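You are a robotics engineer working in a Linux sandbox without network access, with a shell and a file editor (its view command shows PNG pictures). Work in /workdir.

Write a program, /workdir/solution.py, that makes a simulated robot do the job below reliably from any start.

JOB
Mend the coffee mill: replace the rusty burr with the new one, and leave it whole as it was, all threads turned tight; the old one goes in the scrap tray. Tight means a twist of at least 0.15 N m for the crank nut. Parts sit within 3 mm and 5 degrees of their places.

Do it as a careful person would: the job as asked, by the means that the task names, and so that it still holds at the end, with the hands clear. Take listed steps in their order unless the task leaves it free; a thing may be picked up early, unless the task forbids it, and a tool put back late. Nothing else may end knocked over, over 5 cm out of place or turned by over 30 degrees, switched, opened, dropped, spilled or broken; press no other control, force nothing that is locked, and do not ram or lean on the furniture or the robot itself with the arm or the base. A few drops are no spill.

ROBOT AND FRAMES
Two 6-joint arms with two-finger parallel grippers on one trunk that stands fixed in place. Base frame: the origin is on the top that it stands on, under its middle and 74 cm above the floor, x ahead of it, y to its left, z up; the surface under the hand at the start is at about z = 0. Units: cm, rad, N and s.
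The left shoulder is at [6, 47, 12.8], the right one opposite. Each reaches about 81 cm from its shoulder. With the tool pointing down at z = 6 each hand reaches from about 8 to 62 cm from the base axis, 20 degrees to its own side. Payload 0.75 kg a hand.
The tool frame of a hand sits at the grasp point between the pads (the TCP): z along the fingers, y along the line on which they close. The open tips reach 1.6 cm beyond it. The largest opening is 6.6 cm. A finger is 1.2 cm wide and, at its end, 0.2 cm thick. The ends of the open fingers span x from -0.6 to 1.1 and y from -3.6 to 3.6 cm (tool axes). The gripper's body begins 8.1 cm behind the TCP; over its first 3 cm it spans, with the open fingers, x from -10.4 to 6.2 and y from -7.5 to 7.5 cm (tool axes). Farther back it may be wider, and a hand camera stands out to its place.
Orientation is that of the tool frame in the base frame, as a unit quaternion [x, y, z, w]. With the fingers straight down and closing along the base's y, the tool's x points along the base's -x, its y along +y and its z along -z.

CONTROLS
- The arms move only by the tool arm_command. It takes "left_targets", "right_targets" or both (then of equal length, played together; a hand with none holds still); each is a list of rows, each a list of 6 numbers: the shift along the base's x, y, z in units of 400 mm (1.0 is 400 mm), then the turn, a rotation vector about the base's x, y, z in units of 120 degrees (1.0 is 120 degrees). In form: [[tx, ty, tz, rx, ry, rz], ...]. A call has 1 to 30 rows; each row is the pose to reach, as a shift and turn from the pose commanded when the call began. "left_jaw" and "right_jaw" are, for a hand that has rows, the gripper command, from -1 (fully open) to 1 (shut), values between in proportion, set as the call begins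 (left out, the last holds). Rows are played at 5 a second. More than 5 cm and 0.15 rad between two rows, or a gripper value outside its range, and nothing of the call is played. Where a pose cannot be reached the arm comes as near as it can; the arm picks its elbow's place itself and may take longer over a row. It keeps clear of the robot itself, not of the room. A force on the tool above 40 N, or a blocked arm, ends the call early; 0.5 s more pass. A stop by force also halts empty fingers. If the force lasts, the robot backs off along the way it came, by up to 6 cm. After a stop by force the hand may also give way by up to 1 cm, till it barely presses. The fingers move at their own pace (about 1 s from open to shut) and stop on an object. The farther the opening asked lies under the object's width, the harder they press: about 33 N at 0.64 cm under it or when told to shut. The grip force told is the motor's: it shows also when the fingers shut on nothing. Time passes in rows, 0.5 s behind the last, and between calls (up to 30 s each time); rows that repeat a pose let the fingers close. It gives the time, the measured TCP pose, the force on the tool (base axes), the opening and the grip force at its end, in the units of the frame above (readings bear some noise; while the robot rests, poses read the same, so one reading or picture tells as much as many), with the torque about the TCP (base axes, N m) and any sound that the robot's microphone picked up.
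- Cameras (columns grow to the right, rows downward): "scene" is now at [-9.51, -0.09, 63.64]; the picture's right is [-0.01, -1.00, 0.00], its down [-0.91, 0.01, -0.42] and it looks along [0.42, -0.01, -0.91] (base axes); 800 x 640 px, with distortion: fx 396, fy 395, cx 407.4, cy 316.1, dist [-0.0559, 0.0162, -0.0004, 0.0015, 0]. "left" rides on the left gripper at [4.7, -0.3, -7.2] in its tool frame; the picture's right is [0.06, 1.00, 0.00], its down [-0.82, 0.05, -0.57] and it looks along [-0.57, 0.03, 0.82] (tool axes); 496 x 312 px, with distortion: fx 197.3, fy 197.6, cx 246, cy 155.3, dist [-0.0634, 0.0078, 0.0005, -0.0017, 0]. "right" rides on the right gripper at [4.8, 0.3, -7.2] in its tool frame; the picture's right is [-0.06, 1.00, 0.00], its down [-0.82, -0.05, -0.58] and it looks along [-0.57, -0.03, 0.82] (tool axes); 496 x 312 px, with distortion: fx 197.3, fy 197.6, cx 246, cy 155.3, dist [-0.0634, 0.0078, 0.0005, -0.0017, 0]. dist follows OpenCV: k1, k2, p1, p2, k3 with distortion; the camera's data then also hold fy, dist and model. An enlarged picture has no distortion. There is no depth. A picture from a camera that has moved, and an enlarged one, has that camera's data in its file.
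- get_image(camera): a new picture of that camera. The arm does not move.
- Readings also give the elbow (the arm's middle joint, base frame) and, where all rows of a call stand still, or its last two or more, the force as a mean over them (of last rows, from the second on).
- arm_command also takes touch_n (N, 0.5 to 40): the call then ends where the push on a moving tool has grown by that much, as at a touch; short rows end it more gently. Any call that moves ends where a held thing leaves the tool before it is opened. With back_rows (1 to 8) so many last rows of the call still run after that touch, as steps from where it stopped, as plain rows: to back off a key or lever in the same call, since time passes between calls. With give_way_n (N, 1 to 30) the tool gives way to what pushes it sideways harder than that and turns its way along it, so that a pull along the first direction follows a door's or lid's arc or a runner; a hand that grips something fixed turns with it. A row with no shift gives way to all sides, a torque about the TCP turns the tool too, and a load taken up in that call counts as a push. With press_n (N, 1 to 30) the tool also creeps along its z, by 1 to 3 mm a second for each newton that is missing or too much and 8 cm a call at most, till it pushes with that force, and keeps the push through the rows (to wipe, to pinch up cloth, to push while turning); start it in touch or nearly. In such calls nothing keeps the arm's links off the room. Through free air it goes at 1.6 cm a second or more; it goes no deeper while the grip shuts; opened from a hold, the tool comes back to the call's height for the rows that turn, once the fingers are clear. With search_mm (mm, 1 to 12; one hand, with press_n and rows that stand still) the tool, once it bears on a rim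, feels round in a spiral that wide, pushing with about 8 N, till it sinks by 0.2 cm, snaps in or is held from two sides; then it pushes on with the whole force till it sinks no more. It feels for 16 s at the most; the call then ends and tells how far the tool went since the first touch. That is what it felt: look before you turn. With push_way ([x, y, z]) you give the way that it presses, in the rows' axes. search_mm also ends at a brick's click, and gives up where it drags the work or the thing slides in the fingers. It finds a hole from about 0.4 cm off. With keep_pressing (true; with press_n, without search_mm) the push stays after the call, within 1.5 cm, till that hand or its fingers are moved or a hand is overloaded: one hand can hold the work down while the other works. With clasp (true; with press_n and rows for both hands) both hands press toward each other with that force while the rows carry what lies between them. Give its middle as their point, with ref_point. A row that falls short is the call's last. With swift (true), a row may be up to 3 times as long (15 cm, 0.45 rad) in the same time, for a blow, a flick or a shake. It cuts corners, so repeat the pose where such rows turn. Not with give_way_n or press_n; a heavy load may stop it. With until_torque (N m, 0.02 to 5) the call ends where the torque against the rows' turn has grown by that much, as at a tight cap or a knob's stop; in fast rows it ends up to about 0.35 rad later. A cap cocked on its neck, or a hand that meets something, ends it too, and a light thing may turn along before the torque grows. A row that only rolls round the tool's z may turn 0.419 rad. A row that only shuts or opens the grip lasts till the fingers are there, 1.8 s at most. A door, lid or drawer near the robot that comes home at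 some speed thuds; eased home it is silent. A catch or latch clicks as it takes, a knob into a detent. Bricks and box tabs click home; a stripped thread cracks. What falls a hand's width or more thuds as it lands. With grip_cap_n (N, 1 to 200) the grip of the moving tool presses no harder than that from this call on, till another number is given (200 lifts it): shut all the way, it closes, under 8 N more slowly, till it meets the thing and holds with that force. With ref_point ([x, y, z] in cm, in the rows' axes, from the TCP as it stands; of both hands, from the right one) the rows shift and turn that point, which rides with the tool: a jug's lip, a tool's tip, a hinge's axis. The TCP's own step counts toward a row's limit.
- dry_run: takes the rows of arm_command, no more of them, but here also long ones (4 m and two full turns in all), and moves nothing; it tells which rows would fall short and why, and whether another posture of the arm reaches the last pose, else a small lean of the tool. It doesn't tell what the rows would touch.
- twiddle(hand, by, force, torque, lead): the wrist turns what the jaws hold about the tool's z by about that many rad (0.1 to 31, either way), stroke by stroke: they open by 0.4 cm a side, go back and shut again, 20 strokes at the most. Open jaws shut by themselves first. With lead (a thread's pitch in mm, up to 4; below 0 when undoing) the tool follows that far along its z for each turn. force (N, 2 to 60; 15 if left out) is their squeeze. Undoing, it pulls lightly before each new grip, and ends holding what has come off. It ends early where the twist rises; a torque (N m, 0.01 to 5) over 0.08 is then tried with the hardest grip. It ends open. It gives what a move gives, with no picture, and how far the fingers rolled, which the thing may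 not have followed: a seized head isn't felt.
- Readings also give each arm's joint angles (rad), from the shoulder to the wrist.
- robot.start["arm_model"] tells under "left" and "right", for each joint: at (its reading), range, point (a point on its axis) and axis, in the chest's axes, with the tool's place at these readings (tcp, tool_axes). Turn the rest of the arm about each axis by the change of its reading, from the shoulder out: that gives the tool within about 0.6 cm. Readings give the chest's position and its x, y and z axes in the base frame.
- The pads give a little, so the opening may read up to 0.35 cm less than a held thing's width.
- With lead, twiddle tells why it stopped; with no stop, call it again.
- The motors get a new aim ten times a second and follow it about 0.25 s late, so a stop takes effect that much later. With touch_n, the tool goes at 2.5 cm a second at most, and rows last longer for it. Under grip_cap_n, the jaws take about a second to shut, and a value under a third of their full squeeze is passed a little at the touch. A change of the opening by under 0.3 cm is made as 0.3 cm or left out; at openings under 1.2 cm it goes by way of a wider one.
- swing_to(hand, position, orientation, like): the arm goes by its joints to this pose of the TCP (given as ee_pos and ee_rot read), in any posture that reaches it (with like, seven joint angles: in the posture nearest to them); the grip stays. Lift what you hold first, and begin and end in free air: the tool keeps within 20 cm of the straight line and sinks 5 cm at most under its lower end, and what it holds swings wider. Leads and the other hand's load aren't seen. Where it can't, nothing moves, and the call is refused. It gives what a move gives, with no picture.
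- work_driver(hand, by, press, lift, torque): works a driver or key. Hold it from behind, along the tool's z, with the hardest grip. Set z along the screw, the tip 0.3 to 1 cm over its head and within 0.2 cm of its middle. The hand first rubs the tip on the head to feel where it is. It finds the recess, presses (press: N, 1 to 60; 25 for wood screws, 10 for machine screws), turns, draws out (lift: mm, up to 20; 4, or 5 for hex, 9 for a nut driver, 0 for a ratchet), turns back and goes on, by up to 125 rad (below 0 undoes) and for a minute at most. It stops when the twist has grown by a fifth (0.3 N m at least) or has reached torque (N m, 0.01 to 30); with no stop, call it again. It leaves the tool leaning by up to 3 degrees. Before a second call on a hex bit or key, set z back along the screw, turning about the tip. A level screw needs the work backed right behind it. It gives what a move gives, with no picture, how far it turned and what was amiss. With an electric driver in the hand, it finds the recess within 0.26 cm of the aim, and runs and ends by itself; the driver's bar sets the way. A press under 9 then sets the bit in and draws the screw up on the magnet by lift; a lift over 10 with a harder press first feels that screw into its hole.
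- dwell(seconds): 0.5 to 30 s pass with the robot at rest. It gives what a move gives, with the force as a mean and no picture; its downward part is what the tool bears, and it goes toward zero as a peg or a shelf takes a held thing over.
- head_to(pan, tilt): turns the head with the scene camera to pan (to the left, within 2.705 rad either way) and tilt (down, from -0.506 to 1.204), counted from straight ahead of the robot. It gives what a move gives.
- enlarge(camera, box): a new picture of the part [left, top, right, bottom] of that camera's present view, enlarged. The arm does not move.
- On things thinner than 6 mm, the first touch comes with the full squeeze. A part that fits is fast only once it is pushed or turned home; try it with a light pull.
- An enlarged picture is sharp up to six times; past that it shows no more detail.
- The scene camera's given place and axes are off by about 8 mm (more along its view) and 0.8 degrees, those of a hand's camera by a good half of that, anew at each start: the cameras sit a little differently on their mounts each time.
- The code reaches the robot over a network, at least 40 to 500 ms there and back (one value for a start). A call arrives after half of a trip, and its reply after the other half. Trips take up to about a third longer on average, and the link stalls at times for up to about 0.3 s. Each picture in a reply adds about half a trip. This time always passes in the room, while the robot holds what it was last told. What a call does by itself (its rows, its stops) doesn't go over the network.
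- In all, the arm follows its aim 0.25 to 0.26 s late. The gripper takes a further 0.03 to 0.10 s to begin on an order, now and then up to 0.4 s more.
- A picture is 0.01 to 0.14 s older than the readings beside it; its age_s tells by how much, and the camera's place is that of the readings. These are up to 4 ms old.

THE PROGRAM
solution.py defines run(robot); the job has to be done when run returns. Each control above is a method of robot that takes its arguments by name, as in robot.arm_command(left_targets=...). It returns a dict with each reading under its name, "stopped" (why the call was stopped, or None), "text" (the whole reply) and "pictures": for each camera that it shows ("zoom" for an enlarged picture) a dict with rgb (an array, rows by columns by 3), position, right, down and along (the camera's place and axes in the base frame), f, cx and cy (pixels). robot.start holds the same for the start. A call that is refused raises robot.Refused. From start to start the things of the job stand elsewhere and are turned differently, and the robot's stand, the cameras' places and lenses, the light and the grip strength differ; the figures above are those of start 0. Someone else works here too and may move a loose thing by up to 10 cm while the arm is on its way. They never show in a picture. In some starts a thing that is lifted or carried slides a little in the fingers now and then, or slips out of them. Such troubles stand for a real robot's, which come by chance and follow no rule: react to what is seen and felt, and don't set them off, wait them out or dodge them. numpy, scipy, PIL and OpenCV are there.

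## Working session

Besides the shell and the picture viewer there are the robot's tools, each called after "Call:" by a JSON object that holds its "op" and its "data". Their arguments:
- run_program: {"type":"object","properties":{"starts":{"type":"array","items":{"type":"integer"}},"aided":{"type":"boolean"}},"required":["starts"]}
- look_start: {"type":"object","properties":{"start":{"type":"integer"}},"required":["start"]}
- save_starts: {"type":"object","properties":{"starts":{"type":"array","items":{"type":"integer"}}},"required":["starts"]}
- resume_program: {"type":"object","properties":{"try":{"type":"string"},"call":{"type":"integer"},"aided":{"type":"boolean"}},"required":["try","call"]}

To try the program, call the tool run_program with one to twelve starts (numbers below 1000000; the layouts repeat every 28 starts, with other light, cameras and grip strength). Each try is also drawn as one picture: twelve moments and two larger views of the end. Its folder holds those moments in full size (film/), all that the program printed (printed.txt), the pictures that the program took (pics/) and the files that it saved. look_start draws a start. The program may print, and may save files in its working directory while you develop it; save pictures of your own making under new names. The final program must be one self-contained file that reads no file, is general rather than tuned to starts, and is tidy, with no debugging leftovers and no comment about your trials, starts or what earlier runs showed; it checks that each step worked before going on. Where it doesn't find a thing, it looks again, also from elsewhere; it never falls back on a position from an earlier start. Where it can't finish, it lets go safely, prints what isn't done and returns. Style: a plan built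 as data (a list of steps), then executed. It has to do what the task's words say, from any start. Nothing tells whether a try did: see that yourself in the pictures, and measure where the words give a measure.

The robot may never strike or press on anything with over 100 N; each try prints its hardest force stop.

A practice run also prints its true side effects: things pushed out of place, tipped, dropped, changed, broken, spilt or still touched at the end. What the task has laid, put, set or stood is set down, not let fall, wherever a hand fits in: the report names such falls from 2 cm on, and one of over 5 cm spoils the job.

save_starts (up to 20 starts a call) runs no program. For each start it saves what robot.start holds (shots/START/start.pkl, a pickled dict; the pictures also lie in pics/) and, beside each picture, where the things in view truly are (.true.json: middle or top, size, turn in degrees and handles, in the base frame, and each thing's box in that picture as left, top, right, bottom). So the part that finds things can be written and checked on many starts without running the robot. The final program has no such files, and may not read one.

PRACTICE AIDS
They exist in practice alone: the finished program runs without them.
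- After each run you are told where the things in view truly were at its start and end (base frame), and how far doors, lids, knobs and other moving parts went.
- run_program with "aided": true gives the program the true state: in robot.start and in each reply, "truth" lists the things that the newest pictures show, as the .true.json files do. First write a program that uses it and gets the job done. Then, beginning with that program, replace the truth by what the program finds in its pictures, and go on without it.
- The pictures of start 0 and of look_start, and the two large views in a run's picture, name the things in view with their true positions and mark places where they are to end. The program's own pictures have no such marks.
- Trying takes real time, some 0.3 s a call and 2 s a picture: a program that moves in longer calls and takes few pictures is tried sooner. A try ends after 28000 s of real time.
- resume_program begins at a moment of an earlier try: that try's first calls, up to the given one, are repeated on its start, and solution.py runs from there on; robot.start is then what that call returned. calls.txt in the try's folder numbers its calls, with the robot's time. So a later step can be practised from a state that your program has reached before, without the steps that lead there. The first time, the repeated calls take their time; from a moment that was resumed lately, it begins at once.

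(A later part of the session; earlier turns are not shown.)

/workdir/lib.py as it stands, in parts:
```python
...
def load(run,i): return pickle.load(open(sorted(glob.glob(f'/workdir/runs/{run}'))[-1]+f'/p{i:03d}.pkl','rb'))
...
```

```bash
cd /workdir && cat job.py
```

```text
# ---------------------------------------------------------------- the job

PLAN = [
    ("survey", "new burr"),
    ("unscrew", "nut"),
    ("park", "nut"),
    ("park", "crank"),
    ("park", "ring"),
    ("park", "sleeve"),
    ("park", "hopper"),
    ("scrap", "rusty burr"),
    ("install", "new burr"),
    ("install", "hopper"),
    ("install", "sleeve"),
    ("install", "ring"),
    ("install", "crank"),
    ("install", "nut"),
    ("tighten", "nut"),
]

PITCH = 0.12
THREAD = 0.75
STROKE = np.radians(240)
TIGHT = 0.15
GRIP = 200
CRANK_GRIP = np.radians(67.5)


class Job:
    def __init__(self, robot):
        self.robot, self.parts = robot, make_parts()
        self.stack = [self.parts[name] for name in ("rusty burr", "hopper", "sleeve", "ring", "crank", "nut")]
        scene = Shot(robot.start["pictures"]["scene"])
        self.scene_mill = mill_in_scene(scene)
        self.bare = bare_cells(scene)[0]
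        self.left, self.right = (Hand(robot, name, self.scene_mill) for name in ("left", "right"))
        self.worker = self.left if self.scene_mill[1, 3] > 2.5 else self.right
        self.rise, self.home_yaw = 0.0, {}

    def other(self, hand):
        return self.left if hand is self.right else self.right

    # ---- looking

    def mill_outline(self, mill):
        curves = body_outline(mill, self.parts["hopper"] in self.stack)
        if self.parts["hopper"] in self.stack:
            curves += [c.weighed(0.4) for c in rim(mill @ rigid((0, 0, PLATE_Z)))]
        if self.parts["nut"] not in self.stack:
            curves += tip_outline(mill)
        elif self.rise == 0:
            curves += nut_outline(mill @ rigid((0, 0, self.parts["nut"].seat)))[:3]
        return curves

    def sight(self, hand, margin=1.0):
        """Looks at the mill from where the hand is."""
        shot = hand.look(carry(hand.mill, MILL_HULL), margin)
        if hand.part:
            shot.cover(carry(inv(hand.mount) @ hand.hold, hand.part.hull()))
        if hand.sight(shot, self.mill_outline) or hand.sight(shot, self.mill_outline, shifted=True):
            return shot
        raise Mishap("the mill is not where it was")

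    def view_mill(self, hand, yaw=0.0, height=21.5, back=1.5, **options):
        """Goes over the mill and looks at it, once more if it has been moved."""
        for _ in range(3):
            was = hand.mill
            hand.travel(hand.mill @ upright((0, 0, height), yaw) @ rigid((back, 0, 0)), **options)
            shot = self.sight(hand)
            if np.linalg.norm(gap(hand.mill, was)[:2]) < 1.5:
                break
        return shot

    def see_on_spindle(self, hand, shot, part, lift=0.0, play=0.25):
        """The part's pose on the spindle, or None."""
        turn = np.pi if part.name not in self.home_yaw else 0.4
        guess = hand.mill @ placed((0, 0, part.seat + lift), self.home_yaw.get(part.name, 0))
        lean = 0.05 if part.name == "crank" else 0.01
        fit = find_part(shot, part, inv(shot.pose) @ guess, (0.1, 0.1, play), [0.05, 0.05, 0.3, lean, lean, 0.1], turn)
        return shot.pose @ fit.pose if fit and fit.share > 0.4 else None

    def see_on_top(self, shot, part, point, reach):
        """The pose of the part, standing within reach of a point, or None."""
        guess = placed(point, 0 if part.place is None else yaw_of(part.place))
        fit = find_part(shot, part, inv(shot.pose) @ guess, (reach, reach, 0), [0.3, 0.3, 0.25, 0.01, 0.01, 0.1], np.pi)
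        return shot.pose @ fit.pose if fit and fit.share > 0.55 and fit.support > 30 else None

    def scene_shift(self, hand):
        """What takes a place in the scene camera's pictures to the same place for this hand."""
        return np.r_[hand.mill[:2, 3] - self.scene_mill[:2, 3], 0]

    def scene_tile(self, middle, reach):
        """An enlarged scene picture of the work top round a point."""
        scene = Shot(self.robot.start["pictures"]["scene"])
        uv = scene.project(carry(inv(scene.pose), grid((reach, reach), (reach, reach), (0, 1)) + middle))
        box = np.clip(np.r_[uv.min(axis=0), uv.max(axis=0)].round(), 0, np.tile(scene.size, 2))
        return Shot(self.robot.enlarge(camera="scene", box=box.tolist())["pictures"]["zoom"])

    def search(self, part):
        """Looks for a part all over the work top."""
        for hand in (self.left, self.right):
            self.rest(hand)
        for middle in ((24, -34, 0), (24, 0, 0), (24, 34, 0)):
            place = self.see_on_top(self.scene_tile(middle, 19), part, middle, 19)
            if place is not None:
                place[2, 3] = 0.2
                return place
        raise Mishap(f"the {part.name} is not to be seen")

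    def locate(self, hand, part):
        """Brings the open hand over a loose part and finds its place; None if it is out of reach."""
        for _ in range(4):
            if part.place is None:
                part.place = self.search(part)
            if hand.ceiling(part.place[:3, 3]) < part.grip + 4:
                return None
            self.rest(self.other(hand))
            was = part.place
            hand.travel(raised(self.grasp(hand, part), 5.5), opening=part.width + 1.6)
            part.place = self.see_on_top(hand.look(carry(was, part.hull()), 3), part, was[:3, 3], 3)
            if part.place is None:
                hand.travel(raised(hand.pose, 8))
                part.place = self.see_on_top(hand.look(carry(was, part.hull()), 13), part, was[:3, 3], 13)
            elif np.linalg.norm(gap(part.place, was)[:2]) < 1.5:
                return part.place
        raise Mishap(f"the {part.name} is not to be found")

    def check_hold(self, hand):
        """Finds how the part sits in the fingers."""
        part = hand.part
        if abs(hand.opening - part.width) > 0.45:
            raise Mishap(f"the {part.name} is not in the fingers")
        shot = hand.look(carry(hand.pose @ hand.hold, part.hull()), 0.5)
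        fit = find_part(shot, part, inv(hand.mount) @ hand.hold, (0.5, 0.5, 0.36), [0.3, 0.3, 0.2, 0.025, 0.025, 0.1], 0.2)
        if fit is None or fit.share < 0.4:
            raise Mishap(f"the {part.name} sits badly in the fingers")
        hand.hold = hand.mount @ fit.pose

    # ---- handling

    def rest(self, hand):
        """Takes an empty hand out of the way."""
        goal = upright((24, 33 * hand.side, 27))
        if np.linalg.norm(gap(hand.pose, goal)[:3]) > 3:
            hand.travel(goal)

    def grasp(self, hand, part, yaw=0.0):
        """The tool's pose for gripping the part, turned as near to yaw as the part allows."""
        if part.name == "crank":
            yaw = yaw_of(part.place) - hand.side * CRANK_GRIP
        elif part.period:
            yaw += wrap(yaw_of(part.place) - yaw, part.period)
        return upright(part.place[:3, 3] + (0, 0, part.grip), yaw) @ rigid((-0.15, 0, 0))

    def shut(self, hand, part, force=GRIP):
        hand.jaws(0, grip_cap_n=force)
        dbg("shut", hand)
        if abs(hand.opening - part.width) > 0.3:
            raise Mishap(f"the fingers missed the {part.name}")

    def grip(self, hand, part):
        """Comes down on a part from over it and takes hold."""
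        goal = self.grasp(hand, part)
        hand.go(raised(goal, 2.0))
        hand.settle(raised(goal, 2.0), 0.12)
        hand.lower(goal, 0.7)
        dbg("at", hand, goal)
        if np.linalg.norm(gap(goal, hand.pose)[:3]) > 0.5:
            raise Mishap(f"the fingers do not get round the {part.name}")
        before = hand.pose
        self.shut(hand, part)
        place = part.place.copy() if part.period else placed(part.place[:3, 3], hand.yaw(goal))
        hand.part, hand.hold = part, inv(before) @ place
        hand.hold[1, 3] = 0

    def take_off(self, hand, part):
        """Lifts the uppermost part off the spindle."""
        self.rest(self.other(hand))
        yaw = -hand.side * CRANK_GRIP if part.name == "crank" else 0.0
        shot = self.view_mill(hand, yaw, 22.5, opening=part.width + 1.6)
        lift = self.rise if part.name == "nut" else 0.0
        seen = self.see_on_spindle(hand, shot, part, lift)
        if seen is None:
            raise Mishap(f"the {part.name} is not to be seen on the spindle")
        yaw = self.home_yaw.setdefault(part.name, yaw_of(inv(hand.mill) @ seen))
        part.place = hand.mill @ placed((0, 0, part.seat + lift), yaw)
        self.grip(hand, part)
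        hand.go(raised(self.grasp(hand, part), TIP_Z + 1.8 - part.place[2, 3]), pace=0.9)
        self.stack.remove(part)
        self.check_hold(hand)

    def take(self, hand, part):
        """Gets a part into this hand, passed on by the other one if it is out of reach."""
        if hand.part is part:
            return
        if part in self.stack and hand is self.worker:
            return self.take_off(hand, part)
        if part in self.stack or self.other(hand).part is part or self.locate(hand, part) is None:
            self.take(self.other(hand), part)
            self.set_down(self.other(hand), self.free_spot(self.other(hand), shared=True))
            part.place = rigid(hand.mill[:3, 3] - self.other(hand).mill[:3, 3]) @ part.place
            if self.locate(hand, part) is None:
                raise Mishap(f"the {part.name} is out of reach")
        self.grip(hand, part)
        hand.go(raised(hand.pose, 3), pace=1.0)
        self.check_hold(hand)

    def free_spot(self, hand, shared=False):
        """Where the held part has room, near the mill; shared: within reach of both hands."""
        part, cells = hand.part, MAP + self.scene_shift(hand)[:2]
        bare, hidden = bare_cells(Shot(self.robot.get_image(camera="scene")["pictures"]["scene"]))
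        free = cv2.medianBlur(np.uint8(np.where(hidden, self.bare, bare)), 3) > 0
        for each in self.parts.values():
            if each is not part and each not in self.stack and each.place is not None:
                for point in carry(each.place, [(0, 0, 0), (0, KNOB_REACH * (each.name == "crank"), 0)]):
                    free &= np.linalg.norm(cells - point[:2], axis=-1) > max(each.radius + 0.7, 2.6)
        overhang = -hand.side * KNOB_REACH / 2 * (part.name == "crank")
        room = (part.radius + abs(overhang) + 1.8, max(part.radius + 1.8, part.width / 2 + 3.8))
        clear = distance_transform_edt(free, sampling=CELL / np.array(room))
        cells = cells - (overhang, 0)
        away = cells - hand.mill[:2, 3]
        cost = np.linalg.norm(away, axis=-1) + 60 * np.maximum(1 - clear, 0) + 5 * np.maximum(1.3 - clear, 0)
        cost += 99 * ((np.abs(away[..., 1]) < 14) & (away[..., 0] < 14))
        cost += 99 * ((np.linalg.norm(cells, axis=-1) < 16) | (cells[..., 0] < 5))
        for arm in (hand, self.other(hand)) if shared else (hand,):
            reach = np.linalg.norm(cells - arm.shoulder[:2], axis=-1)
            cost += 3 * np.maximum(reach - 52, 0) + 99 * ((reach > 55.5) | (reach < 20))
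        if not shared:
            cost += 12 * (np.abs(cells[..., 1]) < 10)
        dbg("spot", cost.min(), cells.reshape(-1, 2)[np.argmin(cost)], clear.ravel()[np.argmin(cost)])
        return np.r_[cells.reshape(-1, 2)[np.argmin(cost)], 0]

    def let_go(self, hand):
        hand.jaws(hand.part.width + 1.4)
        hand.part = None

    def set_down(self, hand, point):
        """Stands the held part on a level surface at this point."""
        part = hand.part
        place = placed(point, hand.side * np.pi / 2 if part.name == "crank" else yaw_of(DOWN @ hand.hold))
        hand.travel(raised(place @ inv(hand.hold), 2.5))
        self.check_hold(hand)
        goal = place @ inv(hand.hold)
        hand.go(raised(goal, 0.8), pace=1.0, rest=False)
        hand.go(raised(goal, -0.3), pace=0.3)
        dbg("down", hand, goal)
        self.let_go(hand)
        hand.go(raised(goal, 5.5), pace=1.5)
        part.place = self.see_on_top(hand.look(carry(place, part.hull()), 2), part, point, 1.5)

    def thread_on(self, hand):
        """Lowers the held part over the spindle, down to its seat."""
        part = hand.part
        yaw = self.home_yaw.get(part.name, yaw_of(DOWN @ hand.hold)) if part.period else yaw_of(DOWN @ hand.hold)
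        lean = CRANK_LEAN if part.name == "crank" else np.eye(4)
        seat = part.seat + THREAD * (part.name == "nut")

        def over(z):
            return hand.mill @ placed((0, 0, z), yaw) @ inv(hand.hold @ lean)

        hand.travel(over(TIP_Z + 2.2) @ rigid((0, 8 * hand.side, 0) if part.name == "hopper" else (-2.2, 0, 0)))
        self.check_hold(hand)
        self.sight(hand)
        hand.go(over(TIP_Z + 2.2), over(TIP_Z + 0.7))
        for _ in range(3):
            goal = over(TIP_Z + 0.7)
            hand.settle(goal, 0.05)
            self.check_hold(hand)
            if np.linalg.norm(gap(over(TIP_Z + 0.7), goal)[:2]) < 0.06:
                break
        dbg("over", hand, over(TIP_Z + 0.7))
        for depth in (0.8, 1.2):
            hand.go(over(TIP_Z - depth), pace=0.25)
            self.check_hold(hand)
            foot = inv(hand.mill) @ hand.pose @ hand.hold @ lean
            dbg("in", hand, over(TIP_Z - depth))
            dbg("foot", foot[:3, 3], np.degrees(foot[:2, 2]))
            if foot[2, 3] < max(TIP_Z - 0.55, seat + 0.2):
                break
        else:
            hand.go(over(TIP_Z + 2.2), pace=0.5)
            raise Mishap(f"the {part.name} does not go over the spindle")
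        if part.name != "nut":
            hand.go(over(seat - 0.25), pace=0.5)
            dbg("seat", hand, over(seat))

    # ---- the steps

    def survey(self, burr):
        """Each hand looks at the mill from several sides; then the new burr is found."""
        for hand in (self.left, self.right):
            self.rest(hand)
        helper = self.other(self.worker)
        for yaw, back in ((-helper.side * 1.5, -7), (-helper.side * 0.5, -3)):
            helper.travel(helper.mill @ upright((0, 7 * helper.side, 23), yaw))
            self.sight(helper, 5)
        self.rest(helper)
        for yaw, height, back in ((0, 25, 2), (-self.worker.side * 1.5, 23, 1), (0, 22, 2)):
            self.view_mill(self.worker, yaw, height, back)
        self.rest(self.worker)
        self.locate(self.right, burr)

    def stroke(self, hand, nut, way, **options):
        """Takes hold of the nut and turns it that way (1 undoes); tells whether it ran free to the end."""
        yaw = -hand.side * np.radians(40) - way * STROKE / 2
        if np.linalg.norm(hand.pose[:3, 3] - carry(hand.mill, (0, 0, nut.seat + nut.grip))) > 2:
            self.rest(self.other(hand))
            self.view_mill(hand, yaw, 22, opening=4.2)
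        else:
            hand.roll(yaw - hand.yaw(hand.pose), pace=0.4)
        self.rise += 0.3 * (self.nut_height(hand, nut) - self.rise)
        goal = upright(carry(hand.mill, (0, 0, nut.seat + self.rise + nut.grip)), yaw)
        if np.linalg.norm(gap(goal, hand.pose)[:3]) > 1:
            hand.go(goal, pace=1.0)
        hand.settle(goal, 0.1)
        self.shut(hand, nut, 20)
        free = hand.roll(way * STROKE, rise=0.08 if way > 0 else -0.25, **options)
        dbg("turned", hand)
        hand.jaws(4.2)
        self.rise += way * PITCH * STROKE / (2 * np.pi) * free
        return free

    def nut_height(self, hand, nut):
        """How far over its seat the nut is seen to be."""
        seen = self.see_on_spindle(hand, self.sight(hand), nut, self.rise)
        if seen is None:
            raise Mishap("the nut is not to be seen on the spindle")
        dbg("nut", seen[2, 3] - hand.mill[2, 3] - nut.seat, self.rise)
        return seen[2, 3] - hand.mill[2, 3] - nut.seat

    def pull_tight(self, hand, nut):
        """Creeps on with the hardest grip; gives the twist reached beyond the wrist's friction."""
        def creep():
            hand.roll(-0.04)
            return hand.last[hand.name + "_torque"][2]

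        hand.roll(-hand.side * np.radians(10) - hand.yaw(hand.pose), pace=0.4)
        hand.settle(upright(carry(hand.mill, (0, 0, nut.seat + nut.grip)), hand.yaw(hand.pose)), 0.1)
        friction = np.mean([creep() for _ in range(6)][2:])
        self.shut(hand, nut, 200)
        readings, best = [friction], 0.0
        for _ in range(24):
            readings.append(creep())
            twist = np.mean(readings[-2:]) - friction
            best = max(best, twist)
            if best > 1.7 * TIGHT or (best > 1.3 * TIGHT and twist < best - 0.08):
                break
        dbg("twist", friction, best, np.array(readings), hand.opening)
        hand.jaws(4.2)
        return best

    def unscrew(self, nut):
        for _ in range(18):
            self.stroke(self.worker, nut, 1)
            if self.rise > THREAD + 0.07:
                self.rise = THREAD
                return
        raise Mishap("the nut does not come up")

    def park(self, part):
        self.take(self.worker, part)
        self.set_down(self.worker, self.free_spot(self.worker))

    def scrap(self, part):
        hand = self.left
        self.take(hand, part)
        middle = tray_in_scene(Shot(self.robot.get_image(camera="scene")["pictures"]["scene"]))
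        if middle is None:
            raise Mishap("the scrap tray is not to be seen")
        self.set_down(hand, np.r_[middle, 0.4] + self.scene_shift(hand))

    def install(self, part):
        hand = self.worker
        if part not in self.stack:
            self.take(hand, part)
            self.rest(self.other(hand))
            self.thread_on(hand)
            self.let_go(hand)
            self.stack.append(part)
        if part.name != "nut":
            self.check_seat(hand, part)

    def check_seat(self, hand, part):
        """Sees that the part sits at its height on the spindle, and turns it to how it stood before."""
        for _ in range(4):
            hand.go(raised(hand.pose, 21.5 - hand.pose[2, 3]), pace=2.0)
            seen = self.see_on_spindle(hand, self.sight(hand), part, play=0.6)
            if seen is None:
                raise Mishap(f"the {part.name} is not to be seen on the spindle")
            seat = inv(hand.mill) @ seen
            wrong = wrap(yaw_of(seat) - self.home_yaw[part.name], part.period) if part.period and part.name in self.home_yaw else 0
            dbg("sits", seat[2, 3] - part.seat, np.degrees(wrong))
            if seat[2, 3] < part.seat + 0.35 and abs(wrong) < 0.035:
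                return
            part.place = hand.mill @ placed((0, 0, max(seat[2, 3] - 0.2, part.seat)), yaw_of(seat))
            self.grip(hand, part)
            hand.roll(-wrong, rise=part.seat - part.place[2, 3])
            self.let_go(hand)
        raise Mishap(f"the {part.name} does not sit well")

    def tighten(self, nut):
        hand = self.worker
        for _ in range(20):
            free = self.stroke(hand, nut, -1, pace=0.2, until_torque=0.17)
            if (not free or self.rise < -0.15) and self.pull_tight(hand, nut) > 1.3 * TIGHT:
                break
        else:
            raise Mishap("the nut does not come tight")
        hand.go(raised(hand.pose, 3))
        if self.nut_height(hand, nut) > 0.3:
            raise Mishap("the nut binds before it is down")
        self.rest(hand)

    def recover(self):
        """After a mishap: lets go of what is not well held, and gets the hands into free air."""
        for hand in (self.left, self.right):
            if hand.part and abs(hand.opening - hand.part.width) > 0.45:
                hand.part = None
            if not hand.part:
                hand.jaws(4.2)
                hand.go(raised(hand.pose, max(0, min(22, hand.ceiling(hand.pose[:3, 3])) - hand.pose[2, 3])))
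            hand.sync()

    def do(self, step, name):
        for _ in range(3):
            try:
                getattr(self, step)(self.parts[name])
                return True
            except Mishap as mishap:
                print(f"{step} {name}: {mishap}")
                dbg("MISHAP", step, name, mishap)
                self.recover()
        return False


def run(robot):
    job = Job(robot)
    for step, name in PLAN:
        if not job.do(step, name):
            print("not done:", step, name)
            return
```

```bash
cd /workdir && cat sol.py dev.py t25.py lib.py ed.py lg.sh
```

```text
def body_edges(pose,bodies,arm=None):
    eye,curves=inv(pose)[:3,3],[]
    for y,profile in bodies:
        at=pose@rigid((0,y,0))
        curves+=[circle("any",at,r,z,24 if r<2 else 48) for z,r in profile]
        for low,high in zip(profile,profile[1:]):
            if high[0]>low[0]+0.1: curves+=flanks("any",at,low,high,3 if high[0]<low[0]+0.75 else 8)
    curves+=[circle("any",pose,0.5,z,14) for z in (0,bodies[0][1][-1][0]) if z<5]
    if arm: curves+=[line("any",pose,(x*arm[0],1.2,z),(x*arm[0],arm[3],z),10) for x in (-1,1) for z in arm[1:3]]
    points=carry(inv(pose),np.concatenate([c.points for c in curves]))
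    rays=points[:,None]+unit(eye-points)[:,None]*np.geomspace(0.15,7,14)[:,None]
    clear=np.ones(len(points),bool)
    for y,profile in bodies:
        z,r=np.transpose(profile)
        clear&=np.all(np.hypot(rays[...,0],rays[...,1]-y)>np.interp(rays[...,2],z,r,0,0)-0.03,axis=1)
    for c,k in zip(curves,np.split(clear,np.cumsum([len(c.points) for c in curves]))): c.seen=c.seen&k
    return curves
BURR=[(0,[(0,1.87),(2.0,1.05),(2.0,0.9),(3.0,0.9)])]
BODIES={'nut':[(0,[(0,0.78),(0.41,0.78),(0.41,1.27),(1.7,1.27)])],
'crank':[(0,[(0,1.19),(1.4,1.19)]),(4.6,[(1.08,0.7),(1.49,1.1),(2.7,1.1),(3.11,0.69)])],
'ring':[(0,[(0,1.78),(1,1.78)])],'sleeve':[(0,[(0,0.9),(1.8,0.9)])],
'hopper':[(0,[(0,2.22),(2.7,2.22),(4.67,4.37),(5.6,4.37)])],'rusty burr':BURR,'new burr':BURR}
ARM=(0.62,0.2,0.66,5.0)
R=lambda x=0,y=0:rigid(turn=(np.radians(x),0,0))@rigid(turn=(0,np.radians(y),0))
RESTS={'nut':[R(),R(90),R(180)],'crank':[R(-2.7),R(0,90),R(0,-90),R(20,180)],'ring':[R()],'sleeve':[R(),R(90)],'hopper':[R(),R(68),R(180)],'rusty burr':[R(),R(112),R(180)],'new burr':[R(),R(112),R(180)]}
ANCH={'nut':(0,0,1.05),'crank':(0,4.6,2.1),'ring':(0,0,0.5),'sleeve':(0,0,0.9),'hopper':(0,0,4.6),'rusty burr':(0,0,1.1),'new burr':(0,0,1.1)}
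def is_wood(c): return ramp(warmth(c),0.4,0.7)
COL={'nut':is_brass,'crank':is_wood,'ring':is_dark,'sleeve':is_steel,'hopper':is_brass,'rusty burr':is_rust,'new burr':is_steel}
def hull_of(name):
    a=np.arange(16)*np.pi/8
    return np.array([(r*np.cos(t),y+r*np.sin(t),z) for y,pr in BODIES[name] for z,r in pr for t in a])
def rest_pose(name,k):
    T=RESTS[name][k]@rigid(-np.array(ANCH[name]));return raised(T,-carry(T,hull_of(name))[:,2].min())
def outl(name): return lambda pose: body_edges(pose,BODIES[name],ARM if name=='crank' else None)
def is_bare(c): return ramp(light(c),0.25,0.4)*ramp(np.abs(warmth(c)),0.3,0.15)*ramp(greenness(c),-0.13,-0.06)
def filled(shot,pose,bodies,arm):
    a=np.arange(20)*np.pi/10;mask=np.zeros(shot.clear.shape,np.uint8)
    pieces=[[(r*np.cos(t),y+r*np.sin(t),z) for z,r in pair for t in a] for y,pr in bodies for pair in zip(pr,pr[1:])]
    if arm: pieces.append([(x*ARM[0],y,z) for x in (-1,1) for y in (0,ARM[3]) for z in ARM[1:3]])
    for q in pieces: cv2.fillConvexPoly(mask,cv2.convexHull(np.int32(np.round(shot.project(carry(pose,q))))),1)
    depth=cv2.distanceTransform(mask,cv2.DIST_L2,3)-cv2.distanceTransform(1-mask,cv2.DIST_L2,3)
    inner,outer,far=(np.log(shot.rgb[(np.abs(depth-d)<w)&(shot.clear>0)]+0.04) for d,w in ((3.5,2.5),(-3.5,2.5),(-12,8)))
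    if min(len(inner),len(outer),len(far))<20: return 0.0
    def other(c):
        c=c-np.median(far,axis=0)
        return np.mean(np.maximum(ramp(np.std(c,axis=1),0.015,0.04),ramp(np.abs(c.mean(axis=1)+0.2),0.55,0.8)))
    return other(inner)-other(outer)
def find_any(shot,name,point,reach,top=3):
    view=inv(shot.pose);shot=shot.coarser(np.linalg.norm(carry(view,point))/0.06);o=outl(name);pixel=np.linalg.norm(carry(view,point))/shot.f
    step=max(2.5*pixel,0.12);cells=grid((reach,step),(reach,step),(0,1));fits=[]
    for k in range(len(RESTS[name])):
        rest=rest_pose(name,k);anchor=carry(placed(point)@rest,ANCH[name])
        size=0.75 if name!='hopper' else 2.8
        uv=shot.project(carry(view,anchor+unit(grid((1,1),(1,1),(0,1)))[:,None]*size+cells))
        like=np.mean(COL[name](shot.colours(uv))*shot.within(uv),axis=0)
        best=np.argsort(-like)[:4000];shifts=cells[best[like[best]>0.3]]
        if not len(shifts): continue
        n=48 if name=='crank' else 24 if abs(rest[2,2])<0.99 else 1
        yaws=np.arange(n)*2*np.pi/n
        sc=np.array([shift_scores(shot,[c.thinned(2) for c in o(view@placed(point,y)@rest)],shifts@view[:3,:3].T,0.8*step/pixel) for y in yaws])
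        tries=np.array([(*s[:2],np.cos(y),np.sin(y)) for y in yaws for s in shifts])
        for i in peaks(tries,sc.ravel(),0.8,top):
            g=view@placed(point+np.r_[tries[i,:2],0],np.arctan2(tries[i,3],tries[i,2]))
            r0=max(4,0.25/pixel)
            f=refine(shot,lambda P:o(P@rest),g,0,np.diag(np.square([0.3,0.3,0.2,0.015,0.015,0.12])),None,(r0,r0*0.6,3,2))
            f.rest=k;f.pose=f.pose@rest;f.coarse=sc.ravel()[i];f.shot=shot;f.fill=filled(shot,f.pose,BODIES[name],name=='crank');f.score=f.share+0.5*f.fill;fits.append(f)
    return fits


# ======== development wrapper
import pickle, time, traceback, io, types
np.set_printoptions(precision=2,suppress=True,linewidth=200)
D=types.SimpleNamespace(n=0,calls=0,truth=None,t=0,job=None,pic=None)
NAMES={'nut':'crank nut','crank':'mill crank','ring':'setting ring','sleeve':'spacer sleeve','hopper':'bean hopper','rusty burr':'rusty burr','new burr':'new burr'}
def log(*a):
    with open('log.txt','a') as f: print(*[round(float(x),2) if isinstance(x,(float,np.floating)) else x for x in a],file=f)
def tru(name):
    for t in D.truth or []:
        if t['name']==NAMES.get(name,name) and 'centre' in t: return f"TRUE {t['centre']} y{t['yaw']:.0f} t{t['tilt']} z{t['foot_top_z'][0]}"
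    return ''
def dbg(tag,*a):
    if a and isinstance(a[0],Arm):
        s=a[0];r=s.last;k=s.name
        e=f"err={gap(s.pose,a[1])*[1,1,1,57.3,57.3,57.3]}" if len(a)>1 else f"yaw={np.degrees(s.yaw(s.pose)):.0f}"
        log(f" {tag} {k[0]} c{D.calls} t={D.t:.0f} p={s.pose[:3,3]} {e} F={np.array(r[k+'_wrist_force'])} Tz={r[k+'_torque'][2]} o={s.opening} g={r[k+'_gripper_force']} {r['stopped'] or ''} {r.get('sound') or ''}")
    else: log(' '+tag,*a)
class Spy:
    def __init__(s,robot): s.r=robot;s.start=robot.start;s.Refused=robot.Refused
    def __getattr__(s,k):
        def call(**kw):
            r=getattr(s.r,k)(**kw);D.calls+=1;D.t=r.get('time_s',D.t)
            for l in r['text'].split('\n'):
                if 'sound' in l.lower() or 'heard' in l.lower() or 'short' in l.lower(): log('   TEXT',D.calls,l[:200])
            if r.get('pictures'):
                D.n+=1;p=dict(list(r['pictures'].values())[0]);D.truth=r.get('truth');p.update(truth=D.truth,tag=D.step+' '+kw['camera'][0],t=D.t,calls=[]);D.pic=p
                h=getattr(D.job,kw['camera'],None)
                if h: p['top']=h.lens.top;p['hand']=dict(name=h.name,angles=h.angles,offsets=h.offsets,mount=h.mount,given=h.given,opening=h.opening,hold=h.hold,part=h.part and h.part.name,mill=h.mill,aim=h.aim)
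                dump()
            return r
        return call
def dump(): pickle.dump(D.pic,open(f'p{D.n:03d}.pkl','wb'))
_find_part=find_part
def find_part(shot,part,guess,*a):
    f=_find_part(shot,part,guess,*a);held=[h for h in (D.job.left,D.job.right) if h.part is part]
    D.pic['calls'].append(dict(kind='held' if held else 'part',part=part.name,guess=guess,args=a,pose=shot.pose,clear=np.packbits(shot.clear),fit=f and f.pose,mount=held[0].mount if held else None));dump()
    if f is None: log(f'  p{D.n} {part.name} NONE',tru(part.name));return f
    Q=(held[0].mount if held else shot.pose)@f.pose
    log(f"  p{D.n} {'held' if held else 'see'} {part.name} sh={f.share:.2f} su={f.support:.0f} li={f.likeness:.2f} {Q[:3,3]} {np.degrees(np.r_[Q[:2,2],yaw_of(Q)]).round(1)}",tru(part.name))
    return f
_find_mill=find_mill
def find_mill(shot,outline,guess,doubt):
    f=_find_mill(shot,outline,guess,doubt);D.mf=f
    if D.job: D.pic['calls'].append(dict(kind='mill',guess=guess,doubt=doubt,stack=[p.name for p in D.job.stack],rise=D.job.rise,clear=np.packbits(shot.clear),fit=f.pose,pose=shot.pose));dump()
    return f
_sight=Hand.sight
def sight(s,shot,outline,shifted=False):
    ok=_sight(s,shot,outline,shifted);f=D.mf
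    log(f"  p{D.n} mill {s.name[0]} {'' if ok else 'FAIL'}{'SHIFTED' if shifted else ''} sh={f.share:.2f} su={f.support:.0f} d={f.nudge*[1,1,1,57.3,57.3,57.3]} at={s.mill[:3,3]} {np.degrees(yaw_of(s.mill)):.1f}",tru('coffee mill'))
    return ok
Hand.sight=sight
class Pk(pickle.Pickler):
    def persistent_id(s,o):
        if isinstance(o,Spy): return 'robot'
        if isinstance(o,(type,types.FunctionType)) and globals().get(getattr(o,'__name__','')) is o and o.__module__==__name__: return o.__name__
def run(robot):
    spy=Spy(robot);first=0;D.step='init'
    if RESUME:
        u=pickle.Unpickler(open(RESUME,'rb'));u.persistent_load=lambda k:spy if k=='robot' else globals()[k]
        job,first,D.n,D.calls,spy.start=u.load()
        for h in (job.left,job.right): h.lens=Shot(spy.start['pictures'][h.name])
    else: job=Job(spy)
    D.job=job
    try:
        for i,(step,name) in list(enumerate(PLAN))[first:LAST]:
            D.step=f'{step} {name}';log(f'STEP {i} {D.step} call={D.calls} t={D.t:.0f} pics={D.n}')
            Pk(open(f's{i}.pkl','wb')).dump((job,i,D.n,D.calls,spy.start))
            if not job.do(step,name): log('GAVE UP');break
        log(f'END call={D.calls} t={D.t:.0f} pics={D.n}',*[np.degrees(h.offsets) for h in (job.left,job.right)])
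        Pk(open(f's{i+1}.pkl','wb')).dump((job,i+1,D.n,D.calls,spy.start))
    except Exception: log(traceback.format_exc())
from lib import *
import time
exec(open('sol.py').read())
ims=[];lab=[];out=[]
for r,i,p in each('027_*'):
    if p['tag'].startswith('lying') and not p['calls']:
        name=p['tag'][6:-2];t=tru(p,name)
        if not t or name=='ring': continue
        s=Shot(p,p.get('top'));c=np.array(t['centre'])*(1,1,0)
        if p['tag'][-1]=='s':
            if s.f<1500: continue
        else:
            h=p['hand'];A=Arm.__new__(Arm);A.model=pickle.load(open('shots/0/start.pkl','rb'))['arm_model'][h['name']]
            s.pose=s.pose@inv(h['given'])@h['mount'];cover_fingers(s,inv(h['mount']),h['opening'])
        t0=time.time();F=find_any(s,name,c,4.5);dt=time.time()-t0
        F.sort(key=lambda f:-f.score)
        per={};[per.setdefault(f.rest,f) for f in F]
        G=[f for f in F[1:] if f.rest!=F[0].rest or abs(f.pose[:3,2]@F[0].pose[:3,2])<.9 or (name!='sleeve' and f.pose[:3,2]@F[0].pose[:3,2]<.9)]
        print(f"{r[9:]}/{i} {name[:3]} t{t['tilt']} r{F[0].rest} {F[0].share:.2f}/{F[0].fill:.2f} lead {F[0].score-G[0].score:.2f}",end=' | ')
        if F:
            f=F[0];s=f.shot;m=carry(f.pose,hull_of(name).mean(0));Rr=(PARTS[name].radius+1.3+2*(name=='crank'))*s.f/m[2]
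            ims.append(cv2.resize(draw(s,f,k=4,crop=(*s.project(m),Rr)),(200,200),interpolation=cv2.INTER_AREA));lab.append(f'{r[9:]}/{i} r{f.rest}')
            out.append((name,s,f.pose,f.rest,r,i))
save(ims,8,lab);pickle.dump(out,open('/tmp/ly.pkl','wb'))
import glob,pickle,os,sys
exec(open('/workdir/core.py').read());exec(open('/workdir/models.py').read());exec(open('/workdir/arm.py').read())
from dbg import draw,save,tru,bundle
from mont import mont
np.set_printoptions(precision=2,suppress=True,linewidth=170)
def pics(*runs):
    out={}
    for r in runs:
        for f in sorted(glob.glob(f'/workdir/runs/{r}*/p[0-9]*.pkl')): out[int(f[-7:-4])]=pickle.load(open(f,'rb'))
    return out
def camera(p): return p['skew']@Shot(p).pose@inv(p['given'])@p['mount']
def crop(p,uv,r=40,k=5): return cv2.resize(cv2.getRectSubPix(p['rgb'][...,::-1].copy(),(2*r,2*r),(float(round(uv[0])+.5),float(round(uv[1])+.5))),None,fx=k,fy=k,interpolation=cv2.INTER_CUBIC)
def fk(M,q):
    T=np.eye(4)
    for i,a in zip(JOINTS,q):
        pt=np.array(M['point'][i]);T=T@rigid(pt,unit(np.array(M['axis'][i]))*(a-M['at'][i]))@rigid(-pt)
    E=np.eye(4);E[:3,:3]=Rotation.from_matrix(np.array(M['tool_axes']).T).as_matrix();E[:3,3]=M['tcp']
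    return rigid([0,0,12.79])@T@E
def ik(M,T,side=-1):
    yaw=np.arctan2(-T[1,0],-T[0,0]);yaw=wrap(yaw+side*1.3)-side*1.3
    q=np.array([1.2,.3,1.3,0,1.6,1.2+side*yaw])
    for i in range(20): q=q+np.linalg.solve(jacobian(M,q),gap(T,fk(M,q)))*(.5 if i<5 else 1)
    return q
def load(run,i): return pickle.load(open(sorted(glob.glob(f'/workdir/runs/{run}'))[-1]+f'/p{i:03d}.pkl','rb'))
def shot_of(p,c):
    s=Shot(p,p.get('top'));s.pose=c['pose'];s.clear=np.unpackbits(c['clear'])[:s.clear.size].reshape(s.clear.shape);return s
PARTS=make_parts()
def part_crop(p,c,pose=None,size=330,over=True,m=1.5):
    s=shot_of(p,c);part=PARTS[c['part']];T=pose if pose is not None else c['fit'] if c['fit'] is not None else c['guess']
    mid=carry(T,(0,2*(part.name=='crank'),part.height/2));r=max(part.radius,3*(part.name=='crank'),1.4)*m*s.f/mid[2]
    f=Fit(lambda x:[(s,k) for k in part.outline(T)],[1],reaches=(2,)) if over else None
    return cv2.resize(draw(s,f,pairs=[],k=max(1,int(round(size/2/r))),crop=(*s.project(mid),r)),(size,size),interpolation=cv2.INTER_AREA)
def mill_outline_of(c):
    def o(mill):
        h='hopper' in c['stack'];cs=body_outline(mill,h)
        if h: cs+=[k.weighed(.4) for k in rim(mill@rigid((0,0,PLATE_Z)))]
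        if 'nut' not in c['stack']: cs+=tip_outline(mill)
        elif c['rise']==0: cs+=nut_outline(mill@rigid((0,0,15.87)))[:3]
        return cs
    return o
NAMES={'nut':'crank nut','crank':'mill crank','ring':'setting ring','sleeve':'spacer sleeve','hopper':'bean hopper','rusty burr':'rusty burr','new burr':'new burr'}
def each(pat):
    for r in sorted(glob.glob('/workdir/runs/'+pat)):
        for f in sorted(glob.glob(r+'/p[0-9]*.pkl')):
            yield r.split('/')[-1],int(f[-7:-4]),pickle.load(open(f,'rb'))
def tru(p,name):
    for t in p['truth'] or []:
        if t['name']==NAMES.get(name,name) and 'centre' in t: return t
def sub(f,*pairs):
    s=open(f).read()
    for a,b in pairs:
        assert a in s,(f,a)
        s=s.replace(a,b)
    open(f,'w').write(s)
def cut(f,a,b,new):
    s=open(f).read();i=s.index(a);j=s.index(b,i+1) if b else len(s);open(f,'w').write(s[:i]+new+s[j:])
#!/bin/bash
# lg.sh run before after [pattern]
grep -B${2:-3} -A${3:-4} "${4:-MISHAP}" runs/$1/log.txt | sed -E 's/ +/ /g;s/\[ /[/g;s/; the commanded.*//;s/ Tz=/ T/;s/ li=/ l/;s/ su=/ /;s/ sh=/ /;s/TRUE/T/' | cut -c1-${W:-150}
```

```bash
cd /workdir && ls runs | tr '\n' ' '; echo; grep -h "TEXT" runs/02[3-8]*/log.txt | sed -E 's/TEXT [0-9]+//; s/[0-9]+(\.[0-9]+)?/N/g' | sort | uniq -c | sort -rn | head -20 | cut -c1-260; grep -rl "dry_run" --include=*.py . | head; cat x2.py | head -60; grep -rh -A3 "dry_run" runs/*/calls.txt | head -8 | cut -c1-300
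```

```text
002_start1 004_start0 005_start0 006_start0 007_start0 007_start2 007_start5 008_start0 008_start2 008_start5 009_start0 009_start2 010_start0 011_start0 012_start11 012_start8 013_start8 014_start11 014_start3 014_start8 015_start11 015_start8 016_start0 016_start5 017_start0 018_start0 019_start0 019_start1 019_start11 019_start13 019_start2 019_start21 019_start3 019_start9 020_start0 020_start2 021_start0 022_start0 023_start1 023_start10 023_start11 023_start13 023_start2 023_start3 023_start4 023_start5 023_start6 023_start7 023_start8 023_start9 024_start5 025_start5 026_start0 026_start3 026_start4 026_start9 027_start0 027_start2 027_start5 027_start6 027_start7 028_start7 
     28     heard: thud
     10     right hand out of reach, approached as far as the arm can: row N (row N: the arm would meet the robot's body; short by N cm and N rad)
      6     left hand out of reach, approached as far as the arm can: row N (row N: the arm would meet the robot's body; short by N cm and N rad)
      4     left hand out of reach, approached as far as the arm can: row N (row N: the arm can't take that pose from this posture; short by N cm and N rad)
      3     right hand out of reach, approached as far as the arm can: row N (row N: the arm can't take that pose from this posture; short by N cm and N rad)
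      1     left hand out of reach, approached as far as the arm can: row N (row N: joint N, N at its end (N is at the shoulder); short by N cm and N rad)
      1     left hand out of reach, approached as far as the arm can: row N (row N: joint N at its end (N is at the shoulder); short by N cm and N rad)
./runs/013_start8/solution.py

RNG=np.random.default_rng(int(time.time()*1000)%100000)
def truth_of(name):
    for t in D.truth or []:
        if t['name']==NAMES[name] and 'centre' in t: return t
def drops(self,part,hand=None):
    hand=hand or self.worker
    self.take(hand,part)
    spot=self.free_spot(hand)
    for k,h in enumerate((7,12,16,12,5)):
        yaw=hand.side*np.pi/2 if part.name=='crank' else yaw_of(DOWN@hand.hold)
        goal=raised(placed(spot,yaw)@inv(hand.hold),h)
        goal[2,3]=min(goal[2,3],hand.ceiling(goal[:3,3]))
        hand.travel(goal)
        if k>=3:
            out=unit(np.r_[goal[:2,3]-hand.shoulder[:2],0]);hand.go(moved(goal,np.r_[0,0,0,np.cross(out,(0,0,1))*(0.5 if k==3 else 0.95)]))
        d=RNG.normal(size=3)*(1.0,1.0,1.0)
        try: hand.command([np.r_[d*i/3,0,0,0] for i in range(1,4)],opening=part.width+0.5)
        except Mishap: pass
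        hand.part=None;hand.jaws(4.2);hand.go(upright(hand.pose[:3,3]+(0,0,3),hand.yaw(goal)))
        self.rest(hand);self.robot.get_image(camera='scene');t=truth_of(part.name)
        log('DROP',part.name,h,k,spot[:2],t and (t['centre'],t['yaw'],t['tilt'],t['foot_top_z']))
        part.place=None
        if t is None: return
        c=np.array(t['centre']);c[2]=0
        up=t['tilt']<10 or (t['tilt']>170 and part.name in('nut','ring','sleeve'))
        if not up or k==4:
            D.step='lying '+part.name
            self.scene_tile(c-self.scene_shift(hand)*0,19);self.scene_tile(c,8)
            c=c+self.scene_shift(hand)
            if hand.ceiling(c)>12:
                for y,z in ((0,7.5),(-hand.side*1.2,11)):
                    hand.travel(upright(c+(0,0,z),y));hand.look(np.array([c+(0,0,1)]),part.radius+5)
            self.rest(hand)
            return
        a=np.radians(t['yaw']-90)
        part.place=placed(c+self.scene_shift(hand)-(part.name=='crank')*2.25*np.array([-np.sin(a),np.cos(a),0]),a)
        try:
            if self.locate(hand,part) is None: return
            self.take(hand,part)
        except Mishap as m:
            log('LOST',m);self.recover();part.place=None;return
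Job.park=drops
def scrap(self,part):
    drops(self,part);drops(self,self.parts['new burr'],self.right)
Job.scrap=scrap
8 14.1 s dry_run
9 14.2 s dry_run
10 15.0 s swing_to
11 16.6 s arm_command
12 18.2 s arm_command
```

```bash
cd /workdir && grep -h "MISHAP" runs/023*/log.txt runs/026*/log.txt | cut -c1-220; cat runs/026_start9/printed.txt | cut -c1-400 | head; nproc; free -g | head -2; df -h . | tail -1; python - <<'E'
import pickle
s=pickle.load(open('shots/0/start.pkl','rb'));print(s.keys());import json;print(json.dumps(s['arm_model']['left'])[:1500])
E
```

```text
 MISHAP scrap rusty burr the rusty burr is out of reach
 MISHAP install new burr the fingers missed the new burr
 MISHAP park crank stopped in row 22 (left hand): the held thing left the tool; the commanded pose is now the measured one
 MISHAP park crank the crank sits badly in the fingers
 MISHAP install crank stopped in row 5 (left hand): the held thing left the tool; the commanded pose is now the measured one
 MISHAP install crank the crank is not to be seen
 MISHAP install crank the crank is not to be seen
 MISHAP park ring stopped in row 10 (left hand): the held thing left the tool; the commanded pose is now the measured one
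 MISHAP install new burr the fingers do not get round the new burr
 MISHAP install ring stopped in row 5 (left hand): the held thing left the tool; the commanded pose is now the measured one
 MISHAP unscrew nut stopped in row 7 (right hand): the held thing left the tool; the commanded pose is now the measured one
 MISHAP install nut the nut does not go over the spindle
 MISHAP install new burr stopped in row 5 (right hand): the held thing left the tool; the commanded pose is now the measured one
 MISHAP park crank the crank sits badly in the fingers
 MISHAP install new burr stopped in row 5 (right hand): the held thing left the tool; the commanded pose is now the measured one
 MISHAP install crank the mill is not where it was
 MISHAP install new burr the fingers do not get round the new burr
 MISHAP install new burr the fingers do not get round the new burr
 MISHAP install new burr the fingers do not get round the new burr
install new burr: the fingers do not get round the new burr
install new burr: the fingers do not get round the new burr
install new burr: the fingers do not get round the new burr
2
               total        used        free      shared  buff/cache   available
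Mem:               3           0           3           0           0           3
/dev/vda        252G  5.9G   76G   8% /
dict_keys(['stopped', 'text', 'time_s', 'left_ee_pos', 'left_ee_rot', 'left_wrist_force', 'left_torque', 'left_opening', 'left_gripper_force', 'left_joint angles', 'left_elbow', 'right_ee_pos', 'right_ee_rot', 'right_wrist_force', 'right_torque', 'right_opening', 'right_gripper_force', 'right_joint angles', 'right_elbow', 'chest position', 'chest axes', 'head pan, tilt', 'pictures', 'arm_model'])
{"at": [1.03969, 0.18291, 0.00017, 1.0732, 0.00105, 1.8963, 1.03917], "range": [[-3.05433, 3.05433], [-1.81514, 1.22173], [0.0, 0.0], [0.03491, 3.10669], [-3.05433, 3.05433], [-1.8326, 2.19911], [-3.05433, 3.05433]], "point": [[6.0, 47.0, -4.8], [6.0, 47.0, 0.0], [6.0, 47.0, 0.0], [11.73, 37.25, 28.42], [21.36, 20.85, 34.61], [26.18, 12.65, 37.71], [26.11, 12.74, 27.23]], "axis": [[0.0, 0.0, -1.0], [0.8622, 0.5065, 0.0], [0.0, 0.0, 0.0], [0.8622, 0.5065, 0.0], [-0.4817, 0.8199, -0.3095], [0.8624, 0.5063, -0.0009], [0.0062, -0.0088, 0.9999]], "slides": [false, false, false, false, false, false, false], "tcp": [26.06, 12.83, 17.73], "tool_axes": [[-1.0, -0.0001, 0.0054], [0.0, 1.0, 0.0088], [-0.0054, 0.0088, -0.9999]]}
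```

```bash
cd /workdir && grep -n "dry_run" -B3 -A3 runs/013_start8/solution.py | cut -c1-220; grep -h -i "dry\|fall short\|reach" runs/013_start8/printed.txt runs/013_start8/log.txt 2>/dev/null | head -8 | cut -c1-500; grep -h "TEXT.*reach" runs/026_start9/log.txt | head -3 | cut -c1-300; for r in 023_start4 023_start9 023_start3 026_start0 026_start3; do grep -A6 "held thing left" runs/$r/log.txt | grep -E "MISHAP|see " | cut -c1-150 | head -5; done
```

```text
432-        for i in range(4): roll(A,60);lag('roll')
433-        roll(A,-240);lag('back')
434-    rolls()
435:    log(txt(robot.dry_run(right_targets=[[0,0,0,0,0,0]])))
436:    log(txt(robot.dry_run(right_targets=[[0,0,1,0,0,0]])))
437-    r=A.note(robot.swing_to(hand=name,position=P[:3,3].tolist(),orientation=Rotation.from_matrix(P[:3,:3]).as_quat().tolist(),like=A.last[name+'_joint angles']));log(txt(r));A.aim=P;lag('swing')
438-    rolls()
439-    for n in (2,4,8):
['every row is in reach']
['right hand would fall short: row 1 (row 1: joint 5 at its end (1 is at the shoulder); short by 33.7 cm and 0.0 rad; no clear posture reaches the last pose from here)']
   TEXT 190 right hand out of reach, approached as far as the arm can: row 3 (row 3: the arm would meet the robot's body; short by 0.7 cm and 0.0 rad)
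   TEXT 191 right hand out of reach, approached as far as the arm can: row 1 (row 1: the arm would meet the robot's body; short by 0.6 cm and 0.017 rad)
   TEXT 202 right hand out of reach, approached as far as the arm can: row 4 (row 4: the arm would meet the robot's body; short by 0.6 cm and 0.0 rad)
 MISHAP install crank stopped in row 5 (left hand): the held thing left the tool; the commanded pose is now the measured one
  p88 see crank sh=0.25 su=39 li=0.53 [26.12 18.4  -0.12] [ 0.  -0.  75.3] TRUE [24.1, 18.5, 1.2] y148 t90 z-0.1
  p89 see crank sh=0.40 su=63 li=0.42 [26.13 18.32 -0.21] [ 0.  -0.  71.7] TRUE [24.1, 18.5, 1.2] y148 t90 z-0.1
  p90 see crank sh=0.34 su=53 li=0.78 [ 15.06 -22.4    0.01] [  0.1  -0.  162.7] TRUE [24.1, 18.5, 1.2] y148 t90 z-0.1
  p91 see crank sh=0.28 su=43 li=0.43 [22.4   8.77 -0.05] [ 0.1  0.1 44.3] TRUE [24.1, 18.5, 1.2] y148 t90 z-0.1
 MISHAP park ring stopped in row 10 (left hand): the held thing left the tool; the commanded pose is now the measured one
  p33 see ring sh=0.39 su=43 li=0.64 [14.97  5.12 13.1 ] [ 0.1  0.  -5.1] TRUE [17.3, 17.6, 0.5] y154 t180 z0.0
  p34 see ring sh=0.37 su=41 li=0.72 [14.6   5.03 13.55] [ 0.  -0.   2.3] TRUE [17.3, 17.6, 0.5] y154 t180 z0.0
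  p35 see ring sh=0.28 su=32 li=0.33 [ 17.52 -35.78  -0.05] [-0.   0.  -4.5] TRUE [17.3, 17.6, 0.5] y154 t180 z0.0
  p36 see ring sh=0.30 su=35 li=0.27 [23.88  7.01 -0.04] [ 0.1  0.  -3.3] TRUE [17.3, 17.6, 0.5] y154 t180 z0.0
 MISHAP park crank stopped in row 22 (left hand): the held thing left the tool; the commanded pose is now the measured one
  p28 see crank sh=0.20 su=33 li=0.39 [20.43  3.8  14.42] [-0.2 -0.1 52.7] TRUE [10.0, 19.2, 1.5] y174 t3 z-0.2
  p29 see crank sh=0.28 su=43 li=0.18 [18.99  6.02 14.39] [  -0.     0.  -142.9] TRUE [10.0, 19.2, 1.5] y174 t3 z-0.2
  p30 see crank sh=0.45 su=70 li=0.41 [ 36.44 -28.39  -0.05] [ 0.   0.2 49.9] TRUE [10.0, 19.2, 1.5] y174 t3 z-0.2
  p31 see crank sh=0.66 su=104 li=1.00 [12.05 19.01 -0.14] [ 0.7  0.3 83.9] TRUE [10.0, 19.2, 1.5] y174 t3 z-0.2
 MISHAP unscrew nut stopped in row 7 (right hand): the held thing left the tool; the commanded pose is now the measured one
  p21 see nut sh=0.74 su=60 li=1.00 [14.79 -5.31 16.66] [-0.  -0.1  1.2] TRUE [14.5, -5.1, 17.5] y-135 t0 z16.6
 MISHAP install new burr stopped in row 5 (right hand): the held thing left the tool; the commanded pose is now the measured one
  p52 see new burr sh=0.66 su=42 li=0.55 [ 38.53 -27.14   0.11] [ 0.5  0.5 -7.8] TRUE [38.8, -26.6, 1.5] y146 t0 z0.0
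  p53 see new burr sh=0.64 su=82 li=0.96 [ 38.65 -27.18  -0.08] [ 0.1  0.5 -3.7] TRUE [38.8, -26.6, 1.5] y146 t0 z0.0
```

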